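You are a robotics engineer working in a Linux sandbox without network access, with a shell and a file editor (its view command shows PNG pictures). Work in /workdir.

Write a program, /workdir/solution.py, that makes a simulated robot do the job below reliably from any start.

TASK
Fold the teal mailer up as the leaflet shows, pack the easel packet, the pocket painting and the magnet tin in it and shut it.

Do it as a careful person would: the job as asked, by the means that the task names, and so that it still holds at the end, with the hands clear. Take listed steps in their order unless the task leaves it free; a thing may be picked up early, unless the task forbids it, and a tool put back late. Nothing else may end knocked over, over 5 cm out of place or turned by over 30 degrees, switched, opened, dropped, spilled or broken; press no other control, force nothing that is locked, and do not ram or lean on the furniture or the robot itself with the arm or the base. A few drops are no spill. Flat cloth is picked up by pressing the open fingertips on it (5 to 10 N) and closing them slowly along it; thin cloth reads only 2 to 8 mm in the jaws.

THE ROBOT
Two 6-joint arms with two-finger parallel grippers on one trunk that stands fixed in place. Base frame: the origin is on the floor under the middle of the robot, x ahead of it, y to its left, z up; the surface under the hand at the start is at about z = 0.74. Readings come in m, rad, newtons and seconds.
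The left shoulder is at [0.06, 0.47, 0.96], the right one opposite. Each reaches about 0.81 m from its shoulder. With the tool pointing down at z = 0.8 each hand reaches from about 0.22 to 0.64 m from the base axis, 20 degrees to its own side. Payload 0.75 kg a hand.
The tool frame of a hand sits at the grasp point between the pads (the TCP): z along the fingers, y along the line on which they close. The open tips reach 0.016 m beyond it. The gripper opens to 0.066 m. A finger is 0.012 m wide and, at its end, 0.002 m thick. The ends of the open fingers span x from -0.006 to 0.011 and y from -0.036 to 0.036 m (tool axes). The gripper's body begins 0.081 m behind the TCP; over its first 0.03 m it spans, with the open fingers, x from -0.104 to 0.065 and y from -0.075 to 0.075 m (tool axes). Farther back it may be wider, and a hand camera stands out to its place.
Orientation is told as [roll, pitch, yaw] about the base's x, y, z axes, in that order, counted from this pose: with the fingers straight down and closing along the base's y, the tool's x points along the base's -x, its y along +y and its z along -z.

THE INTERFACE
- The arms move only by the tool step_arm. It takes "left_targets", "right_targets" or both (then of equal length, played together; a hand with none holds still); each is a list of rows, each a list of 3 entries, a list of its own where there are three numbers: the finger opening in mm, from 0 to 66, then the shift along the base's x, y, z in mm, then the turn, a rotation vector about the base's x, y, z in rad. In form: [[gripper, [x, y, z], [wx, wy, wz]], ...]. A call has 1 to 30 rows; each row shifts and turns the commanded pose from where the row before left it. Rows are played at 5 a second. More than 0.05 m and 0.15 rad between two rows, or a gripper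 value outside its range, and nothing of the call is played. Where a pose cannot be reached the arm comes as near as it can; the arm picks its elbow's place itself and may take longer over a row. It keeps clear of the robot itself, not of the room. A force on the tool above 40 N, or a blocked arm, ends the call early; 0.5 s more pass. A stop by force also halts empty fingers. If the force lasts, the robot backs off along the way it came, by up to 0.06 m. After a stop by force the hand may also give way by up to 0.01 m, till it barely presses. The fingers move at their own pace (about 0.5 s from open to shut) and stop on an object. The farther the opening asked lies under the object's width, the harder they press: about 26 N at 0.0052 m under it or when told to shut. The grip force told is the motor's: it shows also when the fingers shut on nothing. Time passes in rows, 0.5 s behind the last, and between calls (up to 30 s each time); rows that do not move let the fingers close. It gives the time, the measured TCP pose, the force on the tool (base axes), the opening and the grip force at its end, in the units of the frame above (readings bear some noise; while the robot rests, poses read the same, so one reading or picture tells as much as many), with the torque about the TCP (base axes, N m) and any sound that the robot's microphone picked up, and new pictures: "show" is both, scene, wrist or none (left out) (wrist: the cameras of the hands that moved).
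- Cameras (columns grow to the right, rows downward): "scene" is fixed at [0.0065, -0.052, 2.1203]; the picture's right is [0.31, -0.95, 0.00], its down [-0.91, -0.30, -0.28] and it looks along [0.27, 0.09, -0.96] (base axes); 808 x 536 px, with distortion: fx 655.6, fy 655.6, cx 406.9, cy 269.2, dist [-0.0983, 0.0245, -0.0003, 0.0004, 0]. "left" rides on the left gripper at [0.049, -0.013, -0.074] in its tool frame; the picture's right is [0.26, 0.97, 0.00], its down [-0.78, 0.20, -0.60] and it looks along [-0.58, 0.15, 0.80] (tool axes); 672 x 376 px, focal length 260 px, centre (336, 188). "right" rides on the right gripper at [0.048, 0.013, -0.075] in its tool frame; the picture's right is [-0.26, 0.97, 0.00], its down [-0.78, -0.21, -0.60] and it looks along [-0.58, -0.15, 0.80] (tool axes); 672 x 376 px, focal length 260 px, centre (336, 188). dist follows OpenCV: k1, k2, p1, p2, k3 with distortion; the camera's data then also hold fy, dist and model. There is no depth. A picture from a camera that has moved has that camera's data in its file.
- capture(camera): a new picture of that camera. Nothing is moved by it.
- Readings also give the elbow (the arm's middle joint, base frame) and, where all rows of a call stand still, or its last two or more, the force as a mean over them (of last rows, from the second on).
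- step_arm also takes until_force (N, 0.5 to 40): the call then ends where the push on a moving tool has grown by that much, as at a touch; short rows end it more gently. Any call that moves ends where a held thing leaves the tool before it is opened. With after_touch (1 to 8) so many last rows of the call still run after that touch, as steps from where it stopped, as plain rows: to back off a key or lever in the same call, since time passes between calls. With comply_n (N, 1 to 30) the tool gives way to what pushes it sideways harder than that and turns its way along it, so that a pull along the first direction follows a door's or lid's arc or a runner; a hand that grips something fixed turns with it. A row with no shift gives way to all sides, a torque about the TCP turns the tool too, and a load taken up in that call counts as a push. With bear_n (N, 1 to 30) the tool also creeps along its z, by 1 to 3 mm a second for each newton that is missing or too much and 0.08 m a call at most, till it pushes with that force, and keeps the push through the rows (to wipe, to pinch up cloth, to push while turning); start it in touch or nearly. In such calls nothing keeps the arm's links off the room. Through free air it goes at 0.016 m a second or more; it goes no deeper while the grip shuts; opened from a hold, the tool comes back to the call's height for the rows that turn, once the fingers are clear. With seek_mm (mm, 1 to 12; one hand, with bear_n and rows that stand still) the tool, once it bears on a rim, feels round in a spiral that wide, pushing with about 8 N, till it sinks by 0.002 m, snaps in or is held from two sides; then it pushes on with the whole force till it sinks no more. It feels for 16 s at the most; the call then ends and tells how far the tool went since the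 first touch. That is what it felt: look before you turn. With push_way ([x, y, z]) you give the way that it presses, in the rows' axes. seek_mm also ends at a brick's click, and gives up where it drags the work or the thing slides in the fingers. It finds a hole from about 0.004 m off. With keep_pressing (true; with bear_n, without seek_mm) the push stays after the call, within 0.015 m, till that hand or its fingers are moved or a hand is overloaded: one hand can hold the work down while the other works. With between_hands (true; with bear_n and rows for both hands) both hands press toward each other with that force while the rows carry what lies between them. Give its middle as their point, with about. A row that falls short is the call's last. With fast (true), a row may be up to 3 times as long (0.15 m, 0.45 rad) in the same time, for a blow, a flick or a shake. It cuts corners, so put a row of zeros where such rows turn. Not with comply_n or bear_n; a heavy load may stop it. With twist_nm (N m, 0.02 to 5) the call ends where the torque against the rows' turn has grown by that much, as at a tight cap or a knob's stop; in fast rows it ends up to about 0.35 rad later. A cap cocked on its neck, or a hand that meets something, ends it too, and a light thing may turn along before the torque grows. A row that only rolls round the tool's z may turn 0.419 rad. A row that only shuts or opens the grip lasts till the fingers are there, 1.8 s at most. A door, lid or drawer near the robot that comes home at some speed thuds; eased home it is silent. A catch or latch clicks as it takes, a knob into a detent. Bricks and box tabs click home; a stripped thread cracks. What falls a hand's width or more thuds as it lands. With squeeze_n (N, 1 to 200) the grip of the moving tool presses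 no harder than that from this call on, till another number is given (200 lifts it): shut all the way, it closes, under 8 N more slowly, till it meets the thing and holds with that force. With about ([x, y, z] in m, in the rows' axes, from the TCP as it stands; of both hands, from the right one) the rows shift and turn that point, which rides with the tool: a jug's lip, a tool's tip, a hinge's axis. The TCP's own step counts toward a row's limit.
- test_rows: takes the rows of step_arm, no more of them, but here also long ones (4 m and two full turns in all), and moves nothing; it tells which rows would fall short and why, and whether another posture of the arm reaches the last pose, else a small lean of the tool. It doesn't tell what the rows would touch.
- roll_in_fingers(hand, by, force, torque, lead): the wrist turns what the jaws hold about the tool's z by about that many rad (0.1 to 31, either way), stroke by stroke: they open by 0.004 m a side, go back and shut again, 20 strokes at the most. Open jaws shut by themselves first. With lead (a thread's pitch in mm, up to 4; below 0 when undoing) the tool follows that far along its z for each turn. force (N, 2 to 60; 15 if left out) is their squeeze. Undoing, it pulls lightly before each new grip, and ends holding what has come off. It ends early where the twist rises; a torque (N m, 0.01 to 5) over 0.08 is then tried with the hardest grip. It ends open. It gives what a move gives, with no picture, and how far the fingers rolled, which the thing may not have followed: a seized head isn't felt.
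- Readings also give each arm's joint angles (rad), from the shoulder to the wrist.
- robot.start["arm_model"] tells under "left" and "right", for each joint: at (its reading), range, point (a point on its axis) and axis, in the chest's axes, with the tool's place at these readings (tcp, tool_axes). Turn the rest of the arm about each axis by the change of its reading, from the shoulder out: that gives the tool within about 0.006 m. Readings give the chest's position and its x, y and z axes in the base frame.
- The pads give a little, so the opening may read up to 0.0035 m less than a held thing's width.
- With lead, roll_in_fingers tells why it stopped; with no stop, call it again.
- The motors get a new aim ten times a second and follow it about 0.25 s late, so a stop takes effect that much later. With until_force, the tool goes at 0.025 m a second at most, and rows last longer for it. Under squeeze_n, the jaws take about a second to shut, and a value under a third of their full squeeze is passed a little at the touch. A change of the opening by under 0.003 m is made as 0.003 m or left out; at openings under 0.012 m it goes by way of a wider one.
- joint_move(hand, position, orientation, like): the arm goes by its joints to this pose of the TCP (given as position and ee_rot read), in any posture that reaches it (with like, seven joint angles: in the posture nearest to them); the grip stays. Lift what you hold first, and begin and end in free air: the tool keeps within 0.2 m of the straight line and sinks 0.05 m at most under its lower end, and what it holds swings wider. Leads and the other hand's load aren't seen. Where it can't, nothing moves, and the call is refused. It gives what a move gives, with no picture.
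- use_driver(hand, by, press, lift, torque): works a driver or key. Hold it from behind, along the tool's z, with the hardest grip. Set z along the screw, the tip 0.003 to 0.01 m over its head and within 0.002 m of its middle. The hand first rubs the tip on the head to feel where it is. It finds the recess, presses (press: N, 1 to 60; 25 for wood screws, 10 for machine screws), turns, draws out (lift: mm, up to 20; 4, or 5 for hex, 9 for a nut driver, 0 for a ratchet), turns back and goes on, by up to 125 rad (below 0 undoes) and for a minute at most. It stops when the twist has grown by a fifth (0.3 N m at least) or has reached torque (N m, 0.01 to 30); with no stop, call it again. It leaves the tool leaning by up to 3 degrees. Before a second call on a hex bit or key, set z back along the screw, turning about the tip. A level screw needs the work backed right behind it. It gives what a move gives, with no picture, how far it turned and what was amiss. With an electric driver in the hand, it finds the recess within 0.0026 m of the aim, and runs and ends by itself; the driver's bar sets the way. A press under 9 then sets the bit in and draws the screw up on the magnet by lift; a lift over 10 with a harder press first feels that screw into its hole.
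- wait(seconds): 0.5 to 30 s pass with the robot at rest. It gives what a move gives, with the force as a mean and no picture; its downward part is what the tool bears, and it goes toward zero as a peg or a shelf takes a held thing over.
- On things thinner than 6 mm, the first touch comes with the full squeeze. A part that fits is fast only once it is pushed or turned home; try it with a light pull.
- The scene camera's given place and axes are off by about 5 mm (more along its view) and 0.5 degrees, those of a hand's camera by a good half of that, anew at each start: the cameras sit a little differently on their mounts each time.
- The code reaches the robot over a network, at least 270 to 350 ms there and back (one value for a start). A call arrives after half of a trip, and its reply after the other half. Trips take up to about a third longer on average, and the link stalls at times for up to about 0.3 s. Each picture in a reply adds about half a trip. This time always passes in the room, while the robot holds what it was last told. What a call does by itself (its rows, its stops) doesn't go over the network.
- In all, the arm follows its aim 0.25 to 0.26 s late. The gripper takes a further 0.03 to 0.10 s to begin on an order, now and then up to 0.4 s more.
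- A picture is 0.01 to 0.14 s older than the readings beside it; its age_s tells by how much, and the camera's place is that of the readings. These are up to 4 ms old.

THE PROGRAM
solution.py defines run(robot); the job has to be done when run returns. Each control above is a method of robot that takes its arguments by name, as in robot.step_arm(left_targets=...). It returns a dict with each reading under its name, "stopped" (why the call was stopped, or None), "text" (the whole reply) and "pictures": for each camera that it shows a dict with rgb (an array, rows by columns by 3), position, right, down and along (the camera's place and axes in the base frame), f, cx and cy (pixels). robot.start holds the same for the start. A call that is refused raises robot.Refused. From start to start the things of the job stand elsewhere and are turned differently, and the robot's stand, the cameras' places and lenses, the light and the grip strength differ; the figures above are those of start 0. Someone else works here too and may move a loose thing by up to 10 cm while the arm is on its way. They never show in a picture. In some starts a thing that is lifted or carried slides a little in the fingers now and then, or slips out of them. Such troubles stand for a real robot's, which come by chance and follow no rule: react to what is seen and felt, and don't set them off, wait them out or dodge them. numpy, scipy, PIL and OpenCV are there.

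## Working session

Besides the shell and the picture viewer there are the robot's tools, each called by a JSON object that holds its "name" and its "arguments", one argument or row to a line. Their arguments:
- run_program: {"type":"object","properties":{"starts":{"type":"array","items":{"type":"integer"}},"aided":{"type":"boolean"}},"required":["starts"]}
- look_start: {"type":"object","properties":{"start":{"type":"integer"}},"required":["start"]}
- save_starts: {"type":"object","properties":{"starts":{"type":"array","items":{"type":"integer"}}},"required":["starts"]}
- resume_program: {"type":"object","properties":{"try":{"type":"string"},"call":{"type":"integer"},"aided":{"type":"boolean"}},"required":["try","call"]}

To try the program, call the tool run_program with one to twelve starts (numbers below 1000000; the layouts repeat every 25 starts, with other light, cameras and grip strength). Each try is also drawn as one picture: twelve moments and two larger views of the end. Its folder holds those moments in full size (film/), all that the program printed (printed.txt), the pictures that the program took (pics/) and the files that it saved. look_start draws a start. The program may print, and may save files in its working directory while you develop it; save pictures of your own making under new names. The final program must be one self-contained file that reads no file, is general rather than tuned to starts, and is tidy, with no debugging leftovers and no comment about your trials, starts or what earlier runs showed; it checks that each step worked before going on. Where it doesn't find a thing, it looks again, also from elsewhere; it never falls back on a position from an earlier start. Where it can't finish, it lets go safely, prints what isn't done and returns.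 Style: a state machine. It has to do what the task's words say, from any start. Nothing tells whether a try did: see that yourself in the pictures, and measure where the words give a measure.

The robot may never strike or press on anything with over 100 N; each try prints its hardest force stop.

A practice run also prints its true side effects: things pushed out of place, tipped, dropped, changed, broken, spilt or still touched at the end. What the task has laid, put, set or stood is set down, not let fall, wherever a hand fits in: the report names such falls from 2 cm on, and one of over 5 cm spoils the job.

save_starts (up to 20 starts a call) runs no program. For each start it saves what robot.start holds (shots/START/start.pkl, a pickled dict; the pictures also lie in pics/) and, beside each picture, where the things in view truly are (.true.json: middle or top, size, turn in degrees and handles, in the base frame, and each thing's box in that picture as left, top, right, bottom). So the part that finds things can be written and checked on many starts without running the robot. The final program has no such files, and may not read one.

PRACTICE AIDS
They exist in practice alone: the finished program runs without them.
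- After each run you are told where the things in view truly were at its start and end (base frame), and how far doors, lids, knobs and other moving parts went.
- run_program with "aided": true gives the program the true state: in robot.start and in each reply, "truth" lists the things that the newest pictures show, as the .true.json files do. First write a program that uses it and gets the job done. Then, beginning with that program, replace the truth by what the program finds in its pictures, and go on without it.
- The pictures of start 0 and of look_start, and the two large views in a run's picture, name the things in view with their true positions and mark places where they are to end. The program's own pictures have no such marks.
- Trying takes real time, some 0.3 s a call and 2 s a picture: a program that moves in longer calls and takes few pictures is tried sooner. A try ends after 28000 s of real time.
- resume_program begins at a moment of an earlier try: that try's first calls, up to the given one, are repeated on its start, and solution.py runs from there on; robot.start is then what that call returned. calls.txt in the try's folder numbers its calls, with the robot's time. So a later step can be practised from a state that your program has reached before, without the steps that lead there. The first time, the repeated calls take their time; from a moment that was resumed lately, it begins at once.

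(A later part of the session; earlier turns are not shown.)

```bash
cd /workdir && cat src/a_core.py src/b_mailer.py
```

```text
"""Fold the teal mailer, pack three things into it and shut it.

Lengths are in mm, crease and tool angles in degrees, joint angles in rad.
The mailer's frame has its origin on the board under the middle of the floor
panel, x towards the lid, y to the left and z up.
"""
from collections import namedtuple
from contextlib import suppress

import cv2
import numpy as np
from scipy.optimize import least_squares, minimize
from scipy.spatial.transform import Rotation

LEFT, RIGHT = 1, -1
NAME = {LEFT: "left", RIGHT: "right"}


class Trouble(Exception):
    """A step did not work out."""


class Slip(Trouble):
    """What the jaws held has left them."""


def check(condition, complaint):
    if not condition:
        raise Trouble(complaint)


# ---------------------------------------------------------------- geometry

def skew(v):
    return np.array([[0.0, -v[2], v[1]], [v[2], 0.0, -v[0]], [-v[1], v[0], 0.0]])


def spin(vector):
    """The rotation matrix of a rotation vector."""
    return cv2.Rodrigues(np.asarray(vector, float))[0]


def spin_of(matrix):
    """The rotation vector of a rotation matrix."""
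    return Rotation.from_matrix(matrix).as_rotvec()


def rx(angle):
    return spin([np.radians(angle), 0, 0])


def ry(angle):
    return spin([0, np.radians(angle), 0])


def rz(angle):
    return spin([0, 0, np.radians(angle)])


def sin(angle):
    return np.sin(np.radians(angle))


def cos(angle):
    return np.cos(np.radians(angle))


def unit(v):
    return v / (np.linalg.norm(v, axis=-1, keepdims=True) + 1e-12)


def frame(rotation=np.eye(3), origin=(0, 0, 0)):
    pose = np.eye(4)
    pose[:3, :3], pose[:3, 3] = rotation, origin
    return pose


def inverse(pose):
    return frame(pose[:3, :3].T, -pose[:3, :3].T @ pose[:3, 3])


def carry(pose, points):
    return np.asarray(points, float) @ pose[:3, :3].T + pose[:3, 3]


def nudge(six):
    """A small motion: three shifts in mm and a rotation vector in degrees."""
    return frame(spin(np.radians(six[3:])), six[:3])


def nudge_of(pose):
    return np.r_[pose[:3, 3], np.degrees(spin_of(pose[:3, :3]))]


def yaw_of(pose):
    return np.degrees(np.arctan2(pose[1, 0], pose[0, 0]))


DOWN = np.diag([-1.0, 1.0, -1.0])


def tool(yaw=0.0, out=0.0, back=0.0):
    """The right tool pointing down, turned by yaw, then leaning out and away from the robot."""
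    return ry(back) @ rx(out) @ rz(yaw) @ DOWN


# -------------------------------------------------------------------- arms

TIP = (3.0, 0.0, 16.0)
OPEN = 66.0

# A place for the tool's point `at`, the tool's turn, the finger gap and the force to exert.
Way = namedtuple("Way", "place turn gap at force", defaults=(None, None, TIP, (0, 0, 0)))


class Arm:
    """Kinematics of one arm, with its calibration and the state of its command."""

    JOINTS = [0, 1, 3, 4, 5, 6]
    PLAY = np.radians([0.2, 0.78, 0.6, 0.24, 0.2, 0.38])
    SAG = np.radians([0.0, 0.15, 0.17, 1.3, 0.4, 0.0])
    STIFFNESS = np.array([66.0, 300.0, 250.0, 40.0, 75.0, 14.0])

    def __init__(self, side, start):
        self.side, self.name = side, NAME[side]
        model = start["arm_model"][self.name]
        chest = np.array(start["chest position"]) * 1000
        self.axes = unit(np.array(model["axis"])[self.JOINTS])
        self.points = np.array(model["point"])[self.JOINTS] * 1000 + chest
        self.zero = np.array(model["at"])[self.JOINTS]
        self.range = np.array(model["range"])[self.JOINTS]
        self.end = frame(spin(spin_of(np.array(model["tool_axes"]).T)), np.array(model["tcp"]) * 1000 + chest)
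        self.errors = np.zeros(18)
        self.read(start)
        self.aimed = self.q.copy()
        self.command = self.chain(self.q - self.sag(self.q))[0]
        self.slack = np.zeros(6)
        self.load = np.zeros(3)
        self.gap_aimed = OPEN

    def read(self, reply):
        turn = Rotation.from_euler("xyz", reply[self.name + "_ee_rot"]).as_matrix() @ DOWN
        self.reading = frame(turn, np.array(reply[self.name + "_position"]) * 1000)
        self.q = self.solve(self.reading, np.array(reply[self.name + "_joint angles"])[self.JOINTS])[0]
        self.gap = reply[self.name + "_finger_gap"] * 1000
        self.force = np.array(reply[self.name + "_force"])

    def chain(self, q):
        """The tool's pose as the motors tell it, and a point and the axis of each joint."""
        turn, shift, points, axes = np.eye(3), np.zeros(3), [], []
        for point, axis, angle in zip(self.points, self.axes, q - self.zero):
            points.append(turn @ point + shift)
            axes.append(turn @ axis)
            turn = turn @ spin(axis * angle)
            shift = points[-1] - turn @ point
        return frame(turn, shift) @ self.end, np.array(points), np.array(axes)

    def solve(self, pose, q):
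        """The joint angles near q for a pose, and by how much they miss it."""
        for _ in range(25):
            now, points, axes = self.chain(q)
            miss = np.r_[pose[:3, 3] - now[:3, 3], 200 * spin_of(pose[:3, :3] @ now[:3, :3].T)]
            if np.linalg.norm(miss) < 0.02:
                break
            jac = np.r_[np.cross(axes, now[:3, 3] - points).T, 200 * axes.T]
            step = np.linalg.solve(jac.T @ jac + 9 * np.eye(6), jac.T @ miss)
            q = q + step * min(1.0, 0.4 / (abs(step).max() + 1e-9))
        return q, np.linalg.norm(miss)

    def sag(self, q):
        """How far the links' weight pulls each joint off its command."""
        pose, p, axes = self.chain(q)
        masses = [(1, 0.79, 0.3 * p[1] + 0.7 * p[2]), (2, 0.32, (p[2] + p[3]) / 2), (3, 0.41, (p[3] + p[4]) / 2),
                  (4, 0.115, (p[4] + p[5]) / 2), (5, 0.59, carry(pose, (-24, 0, -91)))]
        torque = np.zeros(6)
        for last, mass, centre in masses:
            lever = (centre - p[:last + 1]) * mass * 0.00981
            torque[:last + 1] += axes[:last + 1, 1] * lever[:, 0] - axes[:last + 1, 0] * lever[:, 1]
        return torque * self.SAG

    def stand(self, errors):
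        foot = frame(origin=self.points[1])
        return foot @ nudge(errors[6:12]) @ inverse(foot)

    def true_pose(self, q=None, errors=None):
        errors = self.errors if errors is None else errors
        return self.stand(errors) @ self.chain((self.q if q is None else q) + np.radians(errors[:6]))[0]

    def joints_for(self, pose, q):
        q, miss = self.solve(inverse(self.stand(self.errors)) @ pose, q + np.radians(self.errors[:6]))
        q = q - np.radians(self.errors[:6])
        if miss > 0.5 or q[2] < 0.42 or (q < self.range[:, 0] + 0.03).any() or (q > self.range[:, 1] - 0.03).any():
            raise Trouble(f"a pose is out of the {self.name} arm's reach")
        return q

    def posture(self, pose):
        """The joint angles for a pose with the tool roughly down, or None."""
        reach = pose[:3, 3] - self.points[1]
        heading = np.arctan2(reach[1], reach[0])
        roll = (heading - np.arctan2(-pose[1, 0], -pose[0, 0]) + np.pi) % (2 * np.pi) - np.pi
        try:
            return self.joints_for(pose, np.array([-self.side * heading, 0.3, 1.5, 0.0, 1.3, -self.side * roll]))
        except Trouble:
            return None

    def course(self, ways, speed):
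        """Cut ways into steps: (joint angles, finger gap, force, the point that exerts it)."""
        steps, q, gap, load = [], self.aimed, self.gap_aimed, self.load
        pose = self.true_pose(q)
        for way in ways:
            at, turn = np.array(way.at, float), pose[:3, :3]
            begin = carry(pose, at)
            shift = np.zeros(3) if way.place is None else way.place - begin
            swing = np.zeros(3) if way.turn is None else spin_of(way.turn @ turn.T)
            gap = gap if way.gap is None else way.gap
            count = int(max(np.linalg.norm(shift) / speed, np.linalg.norm(swing) / 0.115)) + 1
            for part in np.arange(1, count + 1) / count:
                now = spin(swing * part) @ turn
                pose = frame(now, begin + shift * part - now @ at)
                q = self.joints_for(pose, q)
                steps.append((q, gap, load + (way.force - load) * part, at))
            load = np.array(way.force, float)
        return steps

    def row(self, q, gap, load, at):
        """The row for one step, led ahead of the joints' friction, sag and give."""
        self.slack = np.clip(self.slack + (q - self.aimed) / 0.001, -1, 1)
        pose, points, axes = self.chain(q)
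        give = np.cross(axes, carry(pose, at) - points) @ load / 1000 / self.STIFFNESS
        command = self.chain(q - self.sag(q) + self.slack * self.PLAY + give)[0]
        shift = command[:3, 3] - self.command[:3, 3]
        swing = spin_of(command[:3, :3] @ self.command[:3, :3].T)
        shift *= min(1.0, 49.5 / (np.linalg.norm(shift) + 1e-9))
        swing *= min(1.0, 0.149 / (np.linalg.norm(swing) + 1e-9))
        self.command = frame(spin(swing) @ self.command[:3, :3], self.command[:3, 3] + shift)
        self.aimed, self.gap_aimed, self.load = q, gap, load
        return [float(gap), shift.tolist(), swing.tolist()]


class Rig:
    """Both arms, moved along ways that are given in the base frame."""

    def __init__(self, robot):
        self.robot, self.reply, self.clicks = robot, robot.start, 0
        self.arms = {side: Arm(side, robot.start) for side in NAME}

    def call(self, control, **arguments):
        try:
            self.reply = getattr(self.robot, control)(**arguments)
        except self.robot.Refused as refusal:
            raise Trouble(f"{control} was refused: {refusal}")
        for arm in self.arms.values():
            arm.read(self.reply)
        self.clicks += sum(line.count("click") for line in self.reply["text"].splitlines() if line.startswith("heard"))
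        return self.reply

    def jump(self, side, pose):
        """Go to a pose by the joints; after this the commanded pose is known exactly."""
        arm = self.arms[side]
        arm.aimed = arm.q
        q = arm.course([Way(pose[:3, 3], pose[:3, :3], at=(0, 0, 0))], 40)[-1][0]
        command = arm.chain(q - arm.sag(q))[0]
        arm.command, arm.aimed, arm.slack, arm.load = command, q, np.zeros(6), np.zeros(3)
        self.call("joint_move", hand=arm.name, position=(command[:3, 3] / 1000).tolist(),
                  orientation=Rotation.from_matrix(command[:3, :3] @ DOWN).as_euler("xyz").tolist(),
                  like=np.insert(q, 2, 0.0).tolist())

    def regain(self, moving):
        """A stop resets the commands of both arms: set them anew, and let a hand that holds the card press on."""
        holds = {}
        for side, arm in self.arms.items():
            if side not in moving and arm.load.any():
                aimed = arm.true_pose(arm.aimed)
                holds[side] = [Way(carry(aimed, TIP), aimed[:3, :3], force=arm.load * share) for share in (0.5, 1)]
            self.jump(side, arm.true_pose())
        if holds:
            self.move(holds)

    def move(self, ways, speed=32.0, show="none", **options):
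        """Play the ways of one hand or of both, given as {side: [Way, ...]}."""
        courses = {side: self.arms[side].course(ways[side], speed) for side in ways}
        length = max(map(len, courses.values()))
        for first in range(0, length, 30):
            span = range(first, min(first + 30, length))
            rows = {NAME[side] + "_targets": [self.arms[side].row(*steps[min(i, len(steps) - 1)]) for i in span]
                    for side, steps in courses.items()}
            reply = self.call("step_arm", show=show if span.stop == length else "none", **rows, **options)
            if reply["stopped"] or "out of reach" in reply["text"]:
                self.regain(ways)
                reason = reply["stopped"] or "out of reach"
                raise (Slip if "left the tool" in reason else Trouble)(f"a move ended early: {reason}")
        return reply


# ------------------------------------------------------------------ mailer

BOARD_Z = 748.8
BOARD_SIZE = np.array([450.0, 820.0])
CARD = 2.9

Panel = namedtuple("Panel", "parent pivot axis outline")


def mirrored(half):
    """A whole outline from its left half, anticlockwise."""
    half = np.array(half, float)
    return np.r_[half, half[::-1] * [1, -1]]


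def cut_panels():
    """The panels of the flat blank, each after the one that it hangs on."""
    panels = {
        "floor": Panel(None, (0, 0), (0, 1), mirrored([(54, 88.2), (-54, 88.2)])),
        "front": Panel("floor", (-54, 0), (0, 1), mirrored([(-54, 85), (-123, 85), (-123, 11.2), (-115, 8), (-112, 2)])),
        "back": Panel("floor", (54, 0), (0, -1), mirrored([(123, 85), (54, 85)])),
        "lid": Panel("back", (123, 0), (0, -1), mirrored([(228, 77), (123, 77)])),
        "flap": Panel("lid", (228, 0), (0, -1),
                      mirrored([(291.1, 52.3), (287.7, 63.2), (278.4, 70.8), (268.4, 72.6), (228, 72.5)])),
    }
    ear = np.array([(121.2, 85), (119.4, 110.6), (105.2, 135.2), (61, 135.2), (57.2, 131.5), (57.2, 85)])
    wing = [(222, 77), (200.4, 137.4), (170.3, 137.4), (150.3, 121.8), (136.9, 106.9), (129.8, 94.5), (124.9, 77)]
    inner = [(51.3, 164.2), (48.4, 231.8), (38, 231.8), (37, 234.8), (18, 234.8), (17, 231.8)]
    inner += [(-x, y) for x, y in inner[::-1]]
    for side, name in NAME.items():
        for part, parent, pivot, outline in (
                ("front ear", "front", 85, ear[::-1] * [-1, 1]),
                ("back ear", "back", 85, ear),
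                ("wing", "lid", 77, wing),
                ("outer", "floor", 88.2, [(55.5, 88.2), (55.5, 157.3), (-55.5, 157.3), (-55.5, 88.2)]),
                ("top", name + " outer", 157.3, [(51.5, 157.3), (51.3, 164.2), (-51.3, 164.2), (-51.5, 157.3)]),
                ("inner", name + " top", 164.2, inner)):
            outline = (np.array(outline, float) * [1, side])[::side]
            panels[f"{name} {part}"] = Panel(parent, (0, pivot * side), (side, 0), outline)
    return panels


PANELS = cut_panels()
BLANK = mirrored([
    (291.1, 52.3), (287.7, 63.2), (278.4, 70.8), (268.4, 72.6), (228, 72.5), (228, 77), (222, 77.3), (200.4, 137.4),
    (170.3, 137.4), (150.3, 121.8), (136.9, 106.9), (129.8, 94.5), (124.9, 77.3), (123, 77), (123, 85), (121.1, 85.1),
    (119.4, 110.6), (105.2, 135.2), (61, 135.2), (55.5, 131.5), (55.5, 160), (51.5, 160), (48.4, 231.8), (38, 231.8),
    (37, 234.8), (18, 234.8), (17, 231.8), (-17, 231.8), (-18, 234.8), (-37, 234.8), (-38, 231.8), (-48.4, 231.8),
    (-51.5, 160), (-55.5, 160), (-55.5, 131.5), (-61, 135.2), (-105.2, 135.2), (-119.4, 110.6), (-121.1, 85.1),
    (-123, 85), (-123, 11.2), (-115, 8), (-112, 2)])


def panel_poses(pose, angles):
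    """Where the flat blank's coordinates of each panel lie when the creases have these angles."""
    poses = {"floor": pose}
    for name, panel in PANELS.items():
        if panel.parent:
            pivot = np.array([*panel.pivot, CARD / 2])
            turn = spin(np.array([*panel.axis, 0]) * np.radians(angles[name]))
            poses[name] = poses[panel.parent] @ frame(turn, pivot - turn @ pivot)
    return poses


def panel_distance(points, panel):
    """How near the nearest of some points, given in the flat blank's coordinates, comes to a panel's bounds."""
    return np.linalg.norm(points - np.clip(points, [*panel.outline.min(0), 0], [*panel.outline.max(0), CARD]), axis=1).min()
```

```bash
cd /workdir && cat src/d_hand.py src/e_steps.py
```

```text
# ------------------------------------------------------------------- hands

MIRROR = np.diag([1.0, -1.0, 1.0])
TCP = (0.0, 0.0, 0.0)
UP = np.array([0.0, 0.0, 1.0])
READY = Way((-65, -155, 135), tool(50, 18, 0), OPEN)
BESIDE = Way((-45, -180, 140), tool(62, 18, -10), OPEN)
BODY = np.concatenate([np.stack(np.meshgrid(*[np.linspace(a, b, (b - a) // 14 + 2) for a, b in box]), -1).reshape(-1, 3) for box in (
    ((-15, 15), (-48, 48), (-30, -10)), ((-28, 28), (-58, 58), (-72, -30)), ((-28, 28), (-75, 75), (-98, -72)),
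    ((-115, -60), (-24, 24), (-138, -92)), ((40, 65), (-31, 31), (-95, -70)))])


def placed(way, side, pose=np.eye(4)):
    """A way that is written for the right hand in some frame, for either hand in the base frame."""
    mirror = MIRROR if side == LEFT else np.eye(3)
    turn = pose[:3, :3] @ mirror
    return Way(None if way.place is None else turn @ way.place + pose[:3, 3],
               None if way.turn is None else turn @ way.turn @ mirror, way.gap, mirror @ way.at, turn @ way.force)


def moved(way, shift):
    return way._replace(place=np.add(way.place, shift))


def offset(pose, other):
    """How far two poses lie apart, in mm; a degree counts as 2.5 mm."""
    return np.linalg.norm(nudge_of(inverse(pose) @ other) * np.repeat([1, 2.5], 3))


def span(first, last, step=9.0):
    return np.linspace(first, last, int(abs(last - first) / step) + 2)


class Mailer:
    """What is known of the mailer: its pose, its crease angles and which of them can no longer move."""

    def __init__(self):
        self.pose = None
        self.angles = dict.fromkeys(CREASES, 0.0)
        self.locked = set()

    def lock(self, creases):
        self.locked.update(creases)
        self.angles.update(dict.fromkeys(creases, 89.7))

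    def update(self, views, guesses):
        """Fit the state to views and tell how far the mailer has moved; guesses hold (angle, doubt) for some creases."""
        def misfit(state):
            return np.mean([sight.misfit(stacked(*state)) for sight in sights])

        sights, before = [Sight(view) for view in views], self.pose
        expected = {**self.angles, **{crease: angle for crease, (angle, _) in guesses.items()}}
        doubts = {"pose": 4.0, **dict.fromkeys(CREASES, 2.0), **dict.fromkeys(self.locked, 0.01),
                  **{crease: doubt for crease, (_, doubt) in guesses.items()}}
        state = track(sights, before, expected, doubts)
        if misfit(state) > 0.22:
            doubts.update(dict.fromkeys(guesses, 30.0))
            trials = [track(sights, pose, angles, doubts) for angles in (expected, self.angles)
                      for pose in (before, search_mailer(sights, before, angles))]
            state = max(trials + [state], key=lambda trial: sum(sight.score(stacked(*trial)) for sight in sights))
            check(misfit(state) < 0.35, "the mailer does not look as expected")
        self.pose, self.angles = state
        return offset(before, self.pose)


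class Hand:
    """One hand at work on the mailer. All ways are written for the right hand; the left one mirrors them."""

    def __init__(self, rig, mailer, side):
        self.rig, self.mailer, self.side, self.arm = rig, mailer, side, rig.arms[side]

    @property
    def other(self):
        return Hand(self.rig, self.mailer, -self.side)

    def part(self, name):
        return name if name in PANELS else f"{NAME[self.side]} {name.replace('_', ' ')}"

    def angle(self, name):
        return self.mailer.angles[self.part(name)]

    def on(self, name, point, **changed):
        """Where a point of the flat blank lies on its panel, with some crease angles changed."""
        angles = {**self.mailer.angles, **{self.part(key): angle for key, angle in changed.items()}}
        flip = np.array([1, -self.side, 1])
        return carry(panel_poses(np.eye(4), angles)[self.part(name)], flip * point) * flip

    def where(self, at=TIP):
        flip = np.array([1, -self.side, 1])
        return carry(inverse(self.mailer.pose) @ self.arm.true_pose(), flip * at) * flip

    def turn(self, q=None):
        flip = np.diag([1, -self.side, 1])
        return flip @ (inverse(self.mailer.pose) @ self.arm.true_pose(q))[:3, :3] @ flip

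    def squeeze(self, *ways):
        """Shut the jaws along ways; card that gives way in them must not count as lost."""
        try:
            self.go(*ways, speed=1.5)
        except Slip:
            self.go(ways[-1])

    def local(self, pose):
        """The place and the yaw of a pose in the base frame, as the right hand would see them in the mailer's frame."""
        pose = inverse(self.mailer.pose) @ pose
        return pose[:3, 3] * [1, -self.side, 1], -self.side * yaw_of(pose)

    def go(self, *ways, **options):
        return self.rig.move({self.side: [placed(way, self.side, self.mailer.pose) for way in ways]}, **options)

    def posture(self, way):
        way = placed(way, self.side, self.mailer.pose)
        return self.arm.posture(frame(way.turn, way.place - way.turn @ way.at))

    def via(self, way):
        """Ways that lead to a way through the middle of the wrist's range where the tool has far to turn."""
        q = self.posture(way)
        if q is None or abs(q[5] - self.arm.q[5]) < 2.0:
            return [way]
        return [Way((self.where(way.at) + way.place) / 2, self.turn((q + self.arm.q) / 2), way.gap, way.at), way]

    def ease(self, way):
        """How far the arm keeps from its limits at a way, in rad; below zero where it cannot get there."""
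        q = self.posture(way)
        return -1.0 if q is None else min(q[2] - 0.45, q[4] - 0.25, 3.0 - abs(q[5]))

    def room(self, way):
        """How far the hand's body keeps from the mailer at a way."""
        way = placed(way, self.side)
        return min(panel_distance(carry(inverse(pose), (BODY - way.at) @ way.turn.T + way.place), PANELS[name])
                   for name, pose in panel_poses(np.eye(4), self.mailer.angles).items())

    def pause(self, seconds):
        self.rig.call("wait", seconds=seconds)

    def view(self):
        if self.arm.name not in self.rig.reply["pictures"]:
            self.go(Way(None, force=self.arm.load), show="wrist")
        return View(self.rig.reply["pictures"][self.arm.name], self.arm)

    def look(self, *ways, **guesses):
        """Go along ways and update the mailer's state from there; guesses hold (angle, doubt) for creases that moved."""
        self.go(*ways, show="wrist")
        shift = self.mailer.update([self.view()], {self.part(name): guess for name, guess in guesses.items()})
        check(shift < 35, "the mailer has moved")

    def hold(self, x, y, turn, gap, force=15.0):
        """Press the card onto the board with both fingertips."""
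        way = Way((x, y, CARD), turn, gap)
        self.go(*self.via(moved(way, max(20, self.where()[2] - 30) * UP)), moved(way, 20 * UP))
        self.go(way, way._replace(force=-force / 2 * UP), way._replace(force=-force * UP), speed=8)
        check(self.where()[2] < 12, "the fingers did not get down to the card")

    def let_up(self):
        """End a hold. The fingers close in before they rise, since they would lift the mailer by a wall."""
        self.go(Way(None))
        self.go(Way(self.where() + 6 * UP), Way(None, gap=20), Way(None), speed=3)

    def drag(self, way, goal):
        """Slide the mailer, which the jaws grip at a way, to a pose."""
        try:
            self.rig.move({self.side: [placed(way, self.side, goal)]}, speed=8)
        finally:
            grip = placed(way, self.side)
            pose = self.arm.true_pose() @ inverse(frame(grip.turn, grip.place - grip.turn @ grip.at))
            self.mailer.pose = frame(rz(yaw_of(pose)), (*pose[:2, 3], BOARD_Z))

    def rise(self, height=110.0):
        x, y, z = self.where()
        self.go(Way((x, y, max(z, height))), speed=20)

    def unpinch(self, gap=30.0):
        self.go(Way(None))
        self.go(Way(None, gap=gap))
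        self.go(Way(self.where() - 50 * self.turn()[:, 2]), speed=15)

    def back_off(self):
        """Leave whatever the hand is at: a carried thing is lowered first, and the fingers go out along their length."""
        carrying = self.arm.gap_aimed == 0 and self.arm.gap > 25
        if carrying:
            with suppress(Trouble):
                self.go(Way((*self.where()[:2], 3)), speed=5, until_force=10)
        gap = min(OPEN, self.arm.gap + 25) if self.arm.gap > self.arm.gap_aimed + 0.7 else None
        self.go(Way(None))
        self.go(Way(None, gap=gap), squeeze_n=200)
        if abs(self.where()[1]) < 140 or self.where()[2] < 85:
            self.go(Way(self.where() - 60 * self.turn()[:, 2]), speed=15)
        self.rise(125)

    def withdraw(self):
        if self.arm.load.any():
            self.let_up()
        self.rise()
        self.look(READY)

    def lift_edge(self, name, edge, turn, last):
        """Raise a flat panel a little by pressing one fingertip against its edge, and let go of it."""
        edge, axis = np.array([*edge, 1.0]), np.array([*PANELS[name if name in PANELS else "right " + name.replace("_", " ")].axis, 0])
        inward, corner = np.cross(axis, UP), (3, -15, 16)
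        way = Way(self.on(name, edge, **{name: 0}), turn, 30, corner)
        self.go(moved(way, 30 * UP - 8 * inward), moved(way, 15 * UP - 8 * inward))
        self.go(moved(way, -8 * inward), moved(way, -8 * inward)._replace(force=-3 * UP), speed=6)
        check(self.where(corner)[2] < 8, "the finger did not get down to the board")
        self.go(*[way._replace(force=push * inward - 3 * UP) for push in (2, 5, 8)], way._replace(force=8 * inward), speed=3)
        shift = inward * np.clip((self.where(corner) - way.place) @ inward, -3, 3)
        arc = []
        for angle in span(0, last, 2.5):
            tilt = spin(axis * np.radians(np.interp(angle, [10, last], [0, last - 30])))
            arc.append(Way(self.on(name, edge, **{name: angle}) + shift, tilt @ turn, 30, corner,
                           8 * spin(axis * np.radians(angle)) @ inward))
        self.go(*arc, speed=6)
        self.pause(1)
        self.go(Way(arc[-1].place - 22 * inward, turn, 30, corner), speed=8)


# ----------------------------------------------------------------- folding

SIDE = ("outer", "top", "inner", "front_ear", "back_ear")
TO_SIDE = [Way(place, tool(0, 0, -50), 40) for place in ((-50, -85, 92), (-6, -85, 55))]
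TO_FRONT = [Way(place, tool(-90, 32), OPEN) for place in ((-90, -160, 110), (-85, 30, 86), (-55, 48, 58))]
BY_EAR = Way((55, -165, 95), tool(0, 15), OPEN)


def hold_in_line(hand):
    """Hold the flat back wall down, in line with the other hand's push on its ear."""
    spots = [(-50, tool(90, 30)), (-62, tool(90, 35)), (-74, tool(90, 38))]
    if hand.angle("back_ear") > 30:
        spots = [(-18, tool(-90, 17))]
    y, turn = max(spots, key=lambda spot: min(0.2, hand.ease(Way((88, spot[0], 40), spot[1]))))
    hand.hold(88, y, turn, 50, 16)


def lift_back_ear(hand):
    hand.look(BY_EAR)
    hand.lift_edge("back_ear", (85, -135.2), tool(0, 12), 44)
    hand.look(BY_EAR, back_ear=(15, 10))
    check(hand.angle("back_ear") > 8, "a back ear did not lift")


def fold_back_ear(hand, last):
    def way(angle):
        turn = tool(0, np.interp(angle, [60, 150], [40, 32]))
        return Way(hand.on("back_ear", (85, -123, 0), back_ear=angle), turn, 40, (3, -20, 16))

    first = max(4, hand.angle("back_ear") - 20)
    hand.go(moved(way(first), (0, -28, 35)), moved(way(first), (0, -23, 0)), speed=15)
    hand.go(*map(way, span(first, last)), speed=7)
    hand.pause(3)
    hand.go(*map(way, span(last, 60, 18)), moved(way(60), (0, -25, 45)))
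    hand.look(BY_EAR, back_ear=(90, 15))


def pinch_ear(hand, lean, ear=90.0, point=(78, -119)):
    """Pinch the standing back ear; gives the way that holds it at any angle of the back wall."""
    def grip(wall, gap=0.0, rise=0.0):
        turn = ry(-wall) @ rx(90 - ear) @ tool(0, 0, max(lean + first, wall - 47) - rise / 6)
        place = hand.on("back_ear", (*point, CARD / 2), back_ear=ear, back=wall)
        return Way(place - rise * turn[:, 2], turn, gap, (3, 0, 11))

    first = hand.angle("back")
    hand.look(grip(first, 50, 60), back=(first, 4))
    first = hand.angle("back")
    hand.go(grip(first, 50), speed=15)
    hand.go(grip(first))
    check(0.7 < hand.arm.gap < 6, "the back ear is not in the jaws")
    return grip


def slide_by_ear(hand, goal):
    grip, wall = pinch_ear(hand, -5), hand.angle("back")
    hand.drag(grip(wall), goal)
    hand.go(grip(wall, 50))
    hand.look(grip(wall, 50, 60), back=(wall, 4))


def raise_back(hand):
    first = hand.angle("back")
    lean = min(15, 5 + first / 2, 42 - first)
    last = min(92, first + lean + 57)
    grip, rest = pinch_ear(hand, lean), 0.62 * (last - 18)
    hand.go(*map(grip, span(hand.angle("back"), last, 5)), speed=7)
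    hand.pause(6)
    hand.go(*map(grip, span(last, rest)), speed=10)
    hand.go(grip(rest, 50))
    hand.look(grip(rest, 50, 60), Way((60, -130, 110), tool(0, 20, -10)), back=(rest, 12), lid=(0, 4))


def behind_front(hand, angle, push=0.0):
    """The way on which a finger drives the front wall: against its edge at first, later behind it."""
    depth = np.interp(angle, [50, 75], [0, 14])
    place = hand.on("front", (depth - 123, -42, 0), front=angle)
    turn = tool(-90, np.interp(angle, [40, 90], [0, 25]), np.interp(angle, [45, 120], [-14, -8]))
    return Way(place, turn, 30, (3, depth / 10 - 16.4, 2 + depth), push * np.array([cos(angle), 0, -sin(angle)]))


def lift_front(hand):
    hand.look(READY)
    hand.go(Way((-120, -70, 70), tool(-70, 5, -5), 30))
    hand.lift_edge("front", (-123, -42), tool(-90, 0, -12), 44)
    hand.look(Way((-125, -60, 70), tool(-80, 5, -5), OPEN), front=(15, 10))
    check(hand.angle("front") > 6, "the front wall did not lift")


def raise_front(hand):
    first = hand.angle("front")
    start = moved(behind_front(hand, first), (-8, 0, 0))
    hand.go(moved(start, (0, 0, 25)), start, speed=15)
    hand.go(*[behind_front(hand, angle, np.interp(angle, [40, 60], [3, 0])) for angle in span(first, 100, 5)], speed=8)
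    hand.pause(1)
    hand.look(behind_front(hand, 80), behind_front(hand, 60), Way((-105, -45, 45)), Way((-95, -70, 110), tool(-30, 10, 5), OPEN), front=(45, 20))
    check(hand.angle("front") > 32, "the front wall did not rise")


def crease_front(hand, last=148):
    first = hand.angle("front") - 10
    start = behind_front(hand, first)
    hand.go(moved(start, (0, 0, 35)), start)
    hand.go(*[behind_front(hand, angle) for angle in span(first, last)], speed=10)
    hand.pause(7)
    hand.go(*[behind_front(hand, angle) for angle in span(last, 70, 18)], Way((-70, -60, 105)))
    hand.look(READY, front=(85, 15), front_ear=(-15, 10), **{hand.other.part("front ear"): (-15, 10)})


def fold_front_ear(hand, last=168):
    def way(angle):
        turn = tool(0, np.interp(angle, [20, 70, 120], [0, 22, 30]), np.interp(angle, [20, 70, 120], [-25, 0, 11]))
        return Way(hand.on("front_ear", (-65, -125, -3.5), front_ear=angle, front=84), turn, 0)

    first = hand.angle("front_ear")
    start = way(first - 30)
    hand.go(moved(start, start.turn[:, 2] * -85), start)
    hand.go(*map(way, span(first - 10, last)), speed=7)
    hand.pause(3)
    hand.go(*map(way, span(last, 60, 18)), Way((-20, -140, 100), tool(0, 15, 10)))
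    hand.look(READY, front=(80, 6), front_ear=(95, 30))


def right_front(hand):
    def way(angle):
        return Way(hand.on("front", (-108, -62, -4.5), front=angle), tool(0, 12, -25), 0)

    first = hand.angle("front") - 14
    hand.go(moved(way(first), (-20, 0, 45)), way(first))
    hand.go(*map(way, span(first, 94)), speed=6)
    hand.pause(1.5)
    hand.go(way(75), moved(way(75), (-20, 0, 45)))
    hand.look(READY, front=(87, 6))


def lift_side(hand):
    hand.look(Way((-20, -215, 90), tool(0, 12), OPEN))
    hand.lift_edge("inner", (0, -231.8), tool(0, 12), 54)
    hand.look(Way((-20, -225, 90), tool(0, 20), OPEN), inner=(15, 10))
    check(hand.angle("inner") > 7, "a side wall did not lift")


def raise_side(hand):
    def way(outer, inner):
        place = hand.on("inner", (0, -200, 0), outer=outer, inner=inner)
        return Way(place, tool(0, np.interp(outer, [10, 70], [40, 32])), 50, (3, -25, 16))

    bent = hand.angle("inner") + 12
    hand.go(moved(way(0, 0), (0, -60, 45)), moved(way(0, 0), (0, -38, 6)), speed=20)
    hand.go(way(0, 8), *[way(outer, bent) for outer in span(0, 90)], speed=10)
    hand.pause(3)
    hand.go(*[way(outer, bent - 12) for outer in span(80, 25, 20)], Way((-10, -215, 110)))
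    hand.look(Way((-50, -215, 150), tool(0, 20, 5), OPEN), outer=(40, 20), inner=(bent - 12, 6))
    check(hand.angle("outer") > 25, "a side wall did not rise")


def hold_back(hand, wall=87):
    """Hold the back wall up by its ear, a little short of upright, so that a side wall has room to roll in."""
    grip = pinch_ear(hand, 43 - hand.angle("back"), 80, (109, -107))
    hand.go(*map(grip, span(hand.angle("back"), wall, 5)), grip(wall)._replace(force=-10 * UP), speed=7)
    hand.mailer.angles.update({"back": wall, hand.part("back ear"): 80})
    return grip


def lower_back(hand, grip, wall=46):
    hand.go(*map(grip, span(hand.angle("back"), wall, 5)), speed=5)
    hand.mailer.angles["back"] = wall


def right_back_ear(hand, last=106):
    def way(angle):
        return Way(hand.on("back_ear", (95, -122, -4.5), back_ear=angle), tool(-30, 10, -25), 0)

    first = hand.angle("back_ear") - 20
    hand.go(moved(way(first), (-20, -25, 35)), way(first))
    hand.go(*map(way, span(first, last)), speed=6)
    hand.pause(1)
    hand.go(moved(way(60), (-20, -25, 35)), speed=15)
    hand.look(BESIDE, back_ear=(90, 8))


def astride(z, gap, out=0.0):
    """The way that has one finger on the outside of the side wall and the other inside the mailer."""
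    return Way((-10, -89, z), tool(180, out, -8), gap, (3, max(gap, 9) / 2, 16))


def roll_side(hand):
    gap, bent = 20.0, hand.angle("inner") + 8

    def way(outer, top=0.0):
        height = np.interp(outer + bent, [88, 100], [58, 0])
        place = hand.on("inner", (-10, -173.5 - height, 0), outer=outer, top=top, inner=bent)
        thickness = np.interp(height, [0, 45, 58], [1.5, 19.5, 23])
        turn = tool(np.interp(outer, [40, 75], [165, 180]), np.interp(top, [40, 90], [17, 12]), -8)
        return Way(place, turn, gap, (3, -gap / 2 - thickness, 16 - 0.93 * height))

    first = min(hand.angle("outer"), 88 - bent)
    hand.go(Way((-20, -215, 150), tool(90, 15), gap), moved(way(first), (0, -25, 70)), moved(way(first), (0, -25, 0)))
    hand.go(*map(way, span(first, 91, 5)), speed=10)
    hand.go(*[way(91, top) for top in span(15, 90, 16)], speed=3)
    hand.go(astride(55, 22, 8), astride(45, 26, 8), astride(30, 34, 8), astride(16, 38, 8), speed=4)


def set_tabs(hand):
    """Pinch the double wall shut at its foot and wipe it down, till its tabs click into their slots."""
    for force in (14, 17, 20):
        hand.squeeze(*[astride(17, gap, gap / 5) for gap in (33, 28, 23, 18, 13, 0)])
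        hand.go(*[astride(17, 0)] * 3, squeeze_n=force - 5)
        hand.go(astride(8, 0)._replace(force=-force * UP), speed=1.5)
        hand.go(astride(8, 0))
        hand.go(Way(None, gap=38), squeeze_n=200)
        if hand.rig.clicks >= 2:
            break
        hand.go(astride(17, 38, 6), speed=4)
    hand.rise(95)
    check(hand.rig.clicks, "the tabs of a side wall did not click")


def press_ridge(hand):
    way = Way((-5, -83, 72), tool(90, 5, -22), 0)
    hand.look(Way((-25, -100, 100), tool(150, 10, -20), OPEN), **dict.fromkeys(SIDE, (90, 2)))
    check(hand.angle("outer") > 80, "a side wall has sprung open")
    hand.go(moved(way, (-5, 0, 15)))
    hand.go(way, speed=4)
    for force in (8, 16, 26):
        hand.go(way._replace(force=-force * UP))
    hand.go(way, moved(way, (-8, 0, 25)), speed=10)
    hand.mailer.lock([hand.part(name) for name in SIDE])


def hold_wall(hand, path, force=8.0):
    hand.look(BESIDE)
    hand.go(*path[:-1])
    hand.go(path[-1], speed=15)
    hand.go(Way(None, gap=0))
    check(0.7 < hand.arm.gap < 13, "the wall is not in the jaws")
    hand.go(Way(None, force=-force * UP))


def leave_wall(hand, path):
    hand.go(Way(None))
    hand.go(Way(None, gap=path[-1].gap))
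    hand.go(path[-2], speed=15)
    hand.look(*path[-2::-1], BESIDE)
```

```bash
cd /workdir && cat src/g_job.py src/f_lid.py
```

```text
# --------------------------------------------------------------------- job

PARK = Way((330, -300, 960), tool(45, 5), OPEN, TCP)
OVERVIEW = Way((-60, -175, 200), tool(55, 15), OPEN)
SURVEY = [((300, -150, 900), tool(-10, 15)), ((370, -140, 850), tool(20, 45)), ((320, -220, 855), tool(75, 0, -10)),
          ((420, -90, 870), tool(95, 25, 15)), ((480, -230, 915), tool(125, 20)), ((400, -130, 885), tool(175, 25, -10))]
LOOKOUTS = [(280, -300, 975, 0), (430, -300, 975, 0), (350, -430, 940, -30), (500, -380, 940, 0), (400, -260, 950, 40),
            (330, -300, 950, 170), (260, -200, 950, 60)]
FAR, NEAR = frame(origin=(405, 0, BOARD_Z)), frame(origin=(360, -10, BOARD_Z))
TRIES = 4


class Job:
    """The states of the job. Each does what is still missing of its step, or raises Trouble."""

    def __init__(self, robot):
        self.rig, self.mailer = Rig(robot), Mailer()
        self.left, self.right = (Hand(self.rig, self.mailer, side) for side in (LEFT, RIGHT))
        self.board, self.places, self.packed, self.troubles = None, {}, 0, 0

    # ---- helpers

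    def hand_for(self, pose):
        return self.left if (inverse(self.mailer.pose) @ pose)[1, 3] > 0 else self.right

    def nearer_hand(self):
        return self.left if self.mailer.pose[1, 3] > 0 else self.right

    def middle(self):
        """The place between the arms to which the blank can go while it is flat."""
        return frame(origin=(min(self.board[0, 3] - 58, 345), 0, BOARD_Z))

    def others(self, thing):
        return np.concatenate([np.zeros((0, 2))] + [outline_of(other, self.places[other.name])
                                                    for other in THINGS[self.packed:] if other is not thing])

    def bring(self, goal, hand, within=14.0):
        """Slide the mailer to a pose, by a back ear or by a finished side wall."""
        for _ in range(2):
            if offset(goal, self.mailer.pose) < within:
                return
            self.rig.move({-hand.side: [placed(moved(READY, (0, -70, 0)), -hand.side, goal)]})
            if self.mailer.locked:
                hold_wall(hand, TO_SIDE, 0)
                hand.drag(TO_SIDE[-1]._replace(gap=0), goal)
                leave_wall(hand, TO_SIDE)
            else:
                slide_by_ear(hand, goal)
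                hand.withdraw()
        check(offset(goal, self.mailer.pose) < within + 12, "the mailer did not slide to its place")

    def find_things(self):
        """Look over the board from one place after another till all things that are still to pack are found."""
        self.places = {}
        for x, y, z, yaw in np.roll(LOOKOUTS, -self.troubles, axis=0):
            ways = {}
            for hand in (self.left, self.right):
                place, straight = hand.local(frame(origin=(x, -hand.side * y, z)))
                ways[hand.side] = [placed(way, hand.side, self.mailer.pose) for way in hand.via(Way(place, tool(yaw + straight), OPEN))]
            self.rig.move(ways, 45, "wrist")
            for thing in THINGS[self.packed:]:
                if thing.name not in self.places:
                    score, pose = max((find_thing(thing, hand.view(), frame(origin=(500, 300 * hand.side, BOARD_Z + THICK)), 280)
                                       for hand in (self.left, self.right)), key=lambda found: found[0])
                    if score > thing.sure:
                        self.places[thing.name] = pose
            if len(self.places) + self.packed == len(THINGS):
                return
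        raise Trouble("not all things are to be seen")

    # ---- states

    def survey(self):
        """find the flat mailer"""
        sightings, pose = [], None
        for side in NAME:
            way = placed(PARK, side)
            self.rig.jump(side, frame(way.turn, way.place))
        for hand in (self.left, self.right):
            for place, turn in SURVEY:
                shift = np.zeros(3) if pose is None else (pose[:3, 3] - [335, 0, BOARD_Z]) * 0.4
                self.rig.move({hand.side: [placed(Way(place, turn, OPEN, TCP), hand.side, frame(origin=shift))]}, 45, "wrist")
                guess = search_blank(hand.view())
                fit = None if guess is None else fit_blank(hand.view(), guess)
                if fit:
                    pose = guess
                    sightings.append((hand.view(), *fit))
            self.rig.move({hand.side: [placed(PARK, hand.side)]}, 45)
            check(sum(view.arm is hand.arm for view, _, _ in sightings) >= 4, "the flat mailer is not to be seen")
        pose, miss = calibrate(sightings, pose)
        check(miss < 12, "the views of the flat mailer do not agree")
        self.mailer.pose, self.board = pose, pose @ frame(origin=(80, 0, 0))

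    def clear_space(self):
        """make room for the folding"""
        for _ in range(len(THINGS) + 2):
            self.find_things()
            space = Space([self.mailer.pose, *([self.middle()] if self.right.angle("back") < 15 else []), FAR, NEAR])
            blocking = [thing for thing in THINGS if space.distance(outline_of(thing, self.places[thing.name])) < 8]
            if not blocking:
                return
            thing = max(blocking, key=lambda thing: abs(self.places[thing.name][1, 3]))
            pose = self.places[thing.name]
            hand, others = self.hand_for(pose), self.others(thing)
            set_aside(hand, thing, pose, free_spot(thing, pose, hand.side, space, self.board, others), others)
        raise Trouble("things are still in the way")

    def stand_back_ear(self, hand):
        if hand.angle("back_ear") > 85:
            return
        holder = hand.other
        holder.look(READY)
        hold_in_line(holder)
        if hand.angle("back_ear") < 9:
            lift_back_ear(hand)
        if holder.angle("back_ear") > 30:
            holder.rise(75)
            holder.hold(-12, -50, tool(90, 35), 50, 16)
        hand.look(BY_EAR)
        for last in (155, 163, 168):
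            if hand.angle("back_ear") < 87:
                fold_back_ear(hand, last)
        holder.withdraw()
        check(hand.angle("back_ear") > 80, "a back ear does not stand")

    def fold_back_ears(self):
        """fold the back ears"""
        first = max((self.nearer_hand(), self.nearer_hand().other), key=lambda hand: hand.angle("back_ear") > 30)
        self.stand_back_ear(first)
        self.bring(self.middle(), first, 18)
        self.stand_back_ear(first.other)

    def raise_back_wall(self):
        """raise the back wall"""
        for _ in range(3):
            if self.right.angle("back") < 40:
                self.bring(self.middle() if self.right.angle("back") < 15 else NEAR, self.right, 40)
                self.left.look(READY)
                self.left.hold(-28, -55, tool(-90, 20), 40, 16)
                raise_back(self.right)
                self.left.withdraw()
        check(self.right.angle("back") > 33, "the back wall does not stay up")

    def raise_front_wall(self):
        """raise the front wall"""
        self.bring(FAR, self.right)
        if self.right.angle("front") < 33:
            self.left.look(READY)
            self.left.hold(3, -30, tool(-90, 15), 60, 18)
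            if self.right.angle("front") < 7:
                lift_front(self.right)
            raise_front(self.right)
            self.left.let_up()
        self.left.hold(38, -30, tool(-90, 15), 24, 16)
        for last in (148, 154):
            if self.right.angle("front") < 81:
                crease_front(self.right, last)
        self.left.withdraw()
        check(self.right.angle("front") > 74, "the front wall does not stand")

    def fold_front_ears(self):
        """fold the front ears"""
        self.bring(FAR, self.right, 25)
        for hand in (self.left, self.right):
            if hand.angle("front_ear") < 87:
                hand.other.hold(-4, -25, tool(-90, 14), 60, 18)
                hand.look(READY, front=(hand.angle("front"), 4))
                for last in (168, 173):
                    if hand.angle("front_ear") < 87:
                        fold_front_ear(hand, last)
                hand.other.withdraw()
                check(hand.angle("front_ear") > 84, "a front ear does not stay in")

    def raise_right_wall(self):
        """raise the right side wall"""
        self.bring(NEAR, self.left)
        if self.right.angle("outer") < 26:
            self.left.hold(-4, -25, tool(-90, 14), 60, 18)
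            self.start_side(self.right)
            self.left.withdraw()

    def start_side(self, hand):
        if hand.angle("inner") < 8:
            lift_side(hand)
        if hand.angle("outer") < 26:
            raise_side(hand)

    def finish_side(self, hand):
        self.rig.clicks = 0
        roll_side(hand)
        set_tabs(hand)
        press_ridge(hand)

    def lock_right_wall(self):
        """roll the right side wall in"""
        self.bring(NEAR, self.left, 20)
        grip = hold_back(self.left)
        try:
            self.right.look(READY, back=(self.right.angle("back"), 4))
            right_front(self.right)
            if self.right.angle("back_ear") < 87:
                right_back_ear(self.right)
            self.finish_side(self.right)
        except Trouble:
            self.right.back_off()
            lower_back(self.left, grip)
            raise

    def lock_left_wall(self):
        """raise the left side wall and roll it in"""
        held = self.left.arm.gap_aimed == 0
        if not held:
            self.bring(NEAR, self.right, 25)
        hold_wall(self.right, TO_SIDE)
        if held:
            self.left.unpinch()
        self.left.look(BESIDE, back=(86, 4), back_ear=(self.left.angle("back_ear"), 8))
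        if self.left.angle("back_ear") < 87:
            right_back_ear(self.left)
        self.start_side(self.left)
        self.finish_side(self.left)
        self.mailer.lock(["front", "back"])
        self.left.go(BESIDE)
        leave_wall(self.right, TO_SIDE)

    def pack_things(self):
        """pack the magnet tin, the pocket painting and the easel packet"""
        self.bring(NEAR, self.right, 25)
        self.find_things()
        for thing in THINGS[self.packed:]:
            pose = self.places[thing.name]
            hand = self.hand_for(pose)
            hand.other.go(*hand.other.via(BESIDE))
            pack(hand, thing, pose, CARD + THICK * self.packed, self.others(thing))
            self.packed += 1
            hand.look(BESIDE)

    def fold_lid_parts(self):
        """fold the lid's wings and tuck flap"""
        self.bring(NEAR, self.right, 30)
        for hand in (self.left, self.right):
            flap = hand is self.right and hand.angle("flap") < 50
            if flap or hand.angle("wing") < 82:
                hand.go(BESIDE, FLANK)
                hold_wall(hand.other, TO_FRONT, 10)
                if flap:
                    fold_flap(hand)
                    check(hand.angle("flap") > 45, "the tuck flap does not stay bent")
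                for last in (155, 163):
                    if hand.angle("wing") < 82:
                        fold_wing(hand, last)
                leave_wall(hand.other, TO_FRONT)
                hand.go(BESIDE)
                check(hand.angle("wing") > 78, "a wing does not stay in")

    def shut_lid(self):
        """shut the lid"""
        self.bring(NEAR, self.right, 35)
        if self.right.angle("lid") < 70:
            tuck_flap(self.right)
        press_lid(self.right)
        self.look_over(["lid"])
        check(self.right.angle("lid") > 85, "the lid does not stay shut")

    # ---- after trouble

    def let_go(self):
        """Set down what the hands carry, let go of the card and draw the hands clear of it."""
        for hand in (self.left, self.right):
            try:
                hand.back_off()
            except Trouble as trouble:
                print(f"The {hand.arm.name} hand could not draw back: {trouble}.")

    def look_over(self, creases):
        self.rig.move({hand.side: [placed(way, hand.side, self.mailer.pose) for way in hand.via(OVERVIEW)]
                       for hand in (self.left, self.right)}, show="wrist")
        self.mailer.update([self.left.view(), self.right.view()],
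                           {crease: (self.mailer.angles[crease], 25) for crease in creases if crease not in self.mailer.locked})

    def recover(self, creases):
        """See anew how everything lies."""
        if self.mailer.pose is not None:
            self.let_go()
            self.look_over(creases)
            if "back" not in self.mailer.locked:
                self.clear_space()


def both(*parts):
    return [f"{side} {part}" for part in parts for side in NAME.values()]


# Each state, with the creases that it moves.
STATES = [
    (Job.survey, []),
    (Job.clear_space, []),
    (Job.fold_back_ears, both("back ear")),
    (Job.raise_back_wall, ["back", *both("back ear")]),
    (Job.raise_front_wall, ["front", *both("front ear")]),
    (Job.fold_front_ears, ["front", *both("front ear")]),
    (Job.raise_right_wall, ["right outer", "right inner"]),
    (Job.lock_right_wall, ["back", "front", "right outer", "right top", "right inner", *both("back ear")]),
    (Job.lock_left_wall, ["left outer", "left top", "left inner", "left back ear"]),
    (Job.pack_things, ["lid"]),
    (Job.fold_lid_parts, ["lid", "flap", *both("wing")]),
    (Job.shut_lid, ["lid", "flap"]),
]


def work(job, state=0):
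    """Go through the states; one that meets trouble is entered again after a fresh look."""
    while state < len(STATES):
        step, creases = STATES[state]
        try:
            if job.troubles:
                job.recover(creases)
            step(job)
            state, job.troubles = state + 1, 0
        except Trouble as trouble:
            print(f"Trouble in the step '{step.__doc__}': {trouble}.")
            job.troubles += 1
            if job.troubles == TRIES:
                break
    return [step.__doc__ for step, _ in STATES[state:]]


def run(robot):
    job = Job(robot)
    undone = work(job)
    if undone and job.mailer.pose is not None:
        job.let_go()
    print("Not done: " + "; ".join(undone) + "." if undone else "The mailer is folded, packed and shut.")


# --------------------------------------------------------------------- lid

FLANK = Way((-10, -175, 135), rz(-10) @ tool(0, 62), OPEN)


def fold_wing(hand, last=155):
    def way(angle):
        turn = rz(np.interp(angle, [30, 150], [24, -12])) @ tool(0, 62)
        return Way(hand.on("wing", (152, -110, -5), wing=angle), turn, 0)

    hand.look(FLANK, lid=(hand.angle("lid"), 5))
    first = hand.angle("wing") - 20
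    hand.go(moved(way(first), (10, -55, 20)), way(first))
    hand.go(*map(way, span(first, last)), speed=7)
    hand.pause(4)
    hand.go(*map(way, span(last, 60, 18)))
    hand.look(FLANK, lid=(hand.angle("lid"), 8), wing=(80, 35))


def fold_flap(hand, last=108):
    def way(angle, gap=0.0, away=0.0):
        turn = ry(90 - hand.angle("back") - hand.angle("lid") - angle) @ tool(-90, 85)
        return Way(hand.on("flap", (269, -55, CARD / 2), flap=angle) - away * turn[:, 2], turn, gap)

    hand.look(way(hand.angle("flap"), 50, 90), lid=(hand.angle("lid"), 5), flap=(hand.angle("flap"), 5))
    first = hand.angle("flap")
    hand.go(way(first, 50), speed=15)
    hand.go(way(first))
    hand.go(*map(way, span(first, last)), speed=7)
    hand.pause(3)
    rest = 0.645 * (last - 15)
    hand.go(*map(way, span(last, rest)))
    hand.go(way(rest, 30))
    hand.look(way(rest, 30, 50), FLANK, lid=(hand.angle("lid"), 8), flap=(rest, 15))


def tuck_flap(hand):
    """With one finger on the flap and the other over the lid, lower the lid and lead the flap behind the front wall."""
    def on_flap(lid):
        flap = np.interp(lid, [first, max(48, first + 5)], [bent, 115])
        return Way(hand.on("flap", (265, -15, 0), lid=lid, flap=flap), tool(-82, 5, -25), 54, (3, -27, 16))

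    def on_lid(lid):
        gap = np.interp(lid, [68, 80], [54, OPEN])
        return Way(hand.on("lid", (171, -8, 0), lid=lid), tool(-82, 5, np.interp(lid, [68, 90], [-8, 10])), gap, (3, gap / 2, 16))

    hand.look(Way((-40, -90, 225), tool(-45, 10, -20), OPEN), lid=(hand.angle("lid"), 5), flap=(hand.angle("flap"), 5))
    first, bent = hand.angle("lid"), hand.angle("flap")
    hand.go(moved(on_flap(first), (-10, 0, 30)), on_flap(first), speed=20)
    hand.go(*map(on_flap, span(first, 62, 4)), speed=6)
    hand.go(*[on_flap(62)._replace(turn=tool(-82, 5, lean)) for lean in span(-22, -8, 3)])
    hand.go(*map(on_lid, span(70, 80, 3)), speed=3)
    hand.go(*map(on_lid, span(80, 90, 3)), on_lid(90)._replace(force=-8 * UP), speed=3)
    hand.pause(4)
    hand.rise(150)
    hand.look(Way((-70, -120, 160), tool(-20, 12, 0), OPEN), lid=(85, 10), flap=(92, 8))


def press_lid(hand):
    way = Way((-40, -5, 71), tool(0, 0, -8), OPEN)
    hand.go(moved(way, (0, 0, 50)))
    hand.go(way, way._replace(force=-8 * UP), way._replace(force=-16 * UP), speed=5)
    hand.pause(4)
    hand.go(way, moved(way, (0, 0, 50)), speed=6)
```

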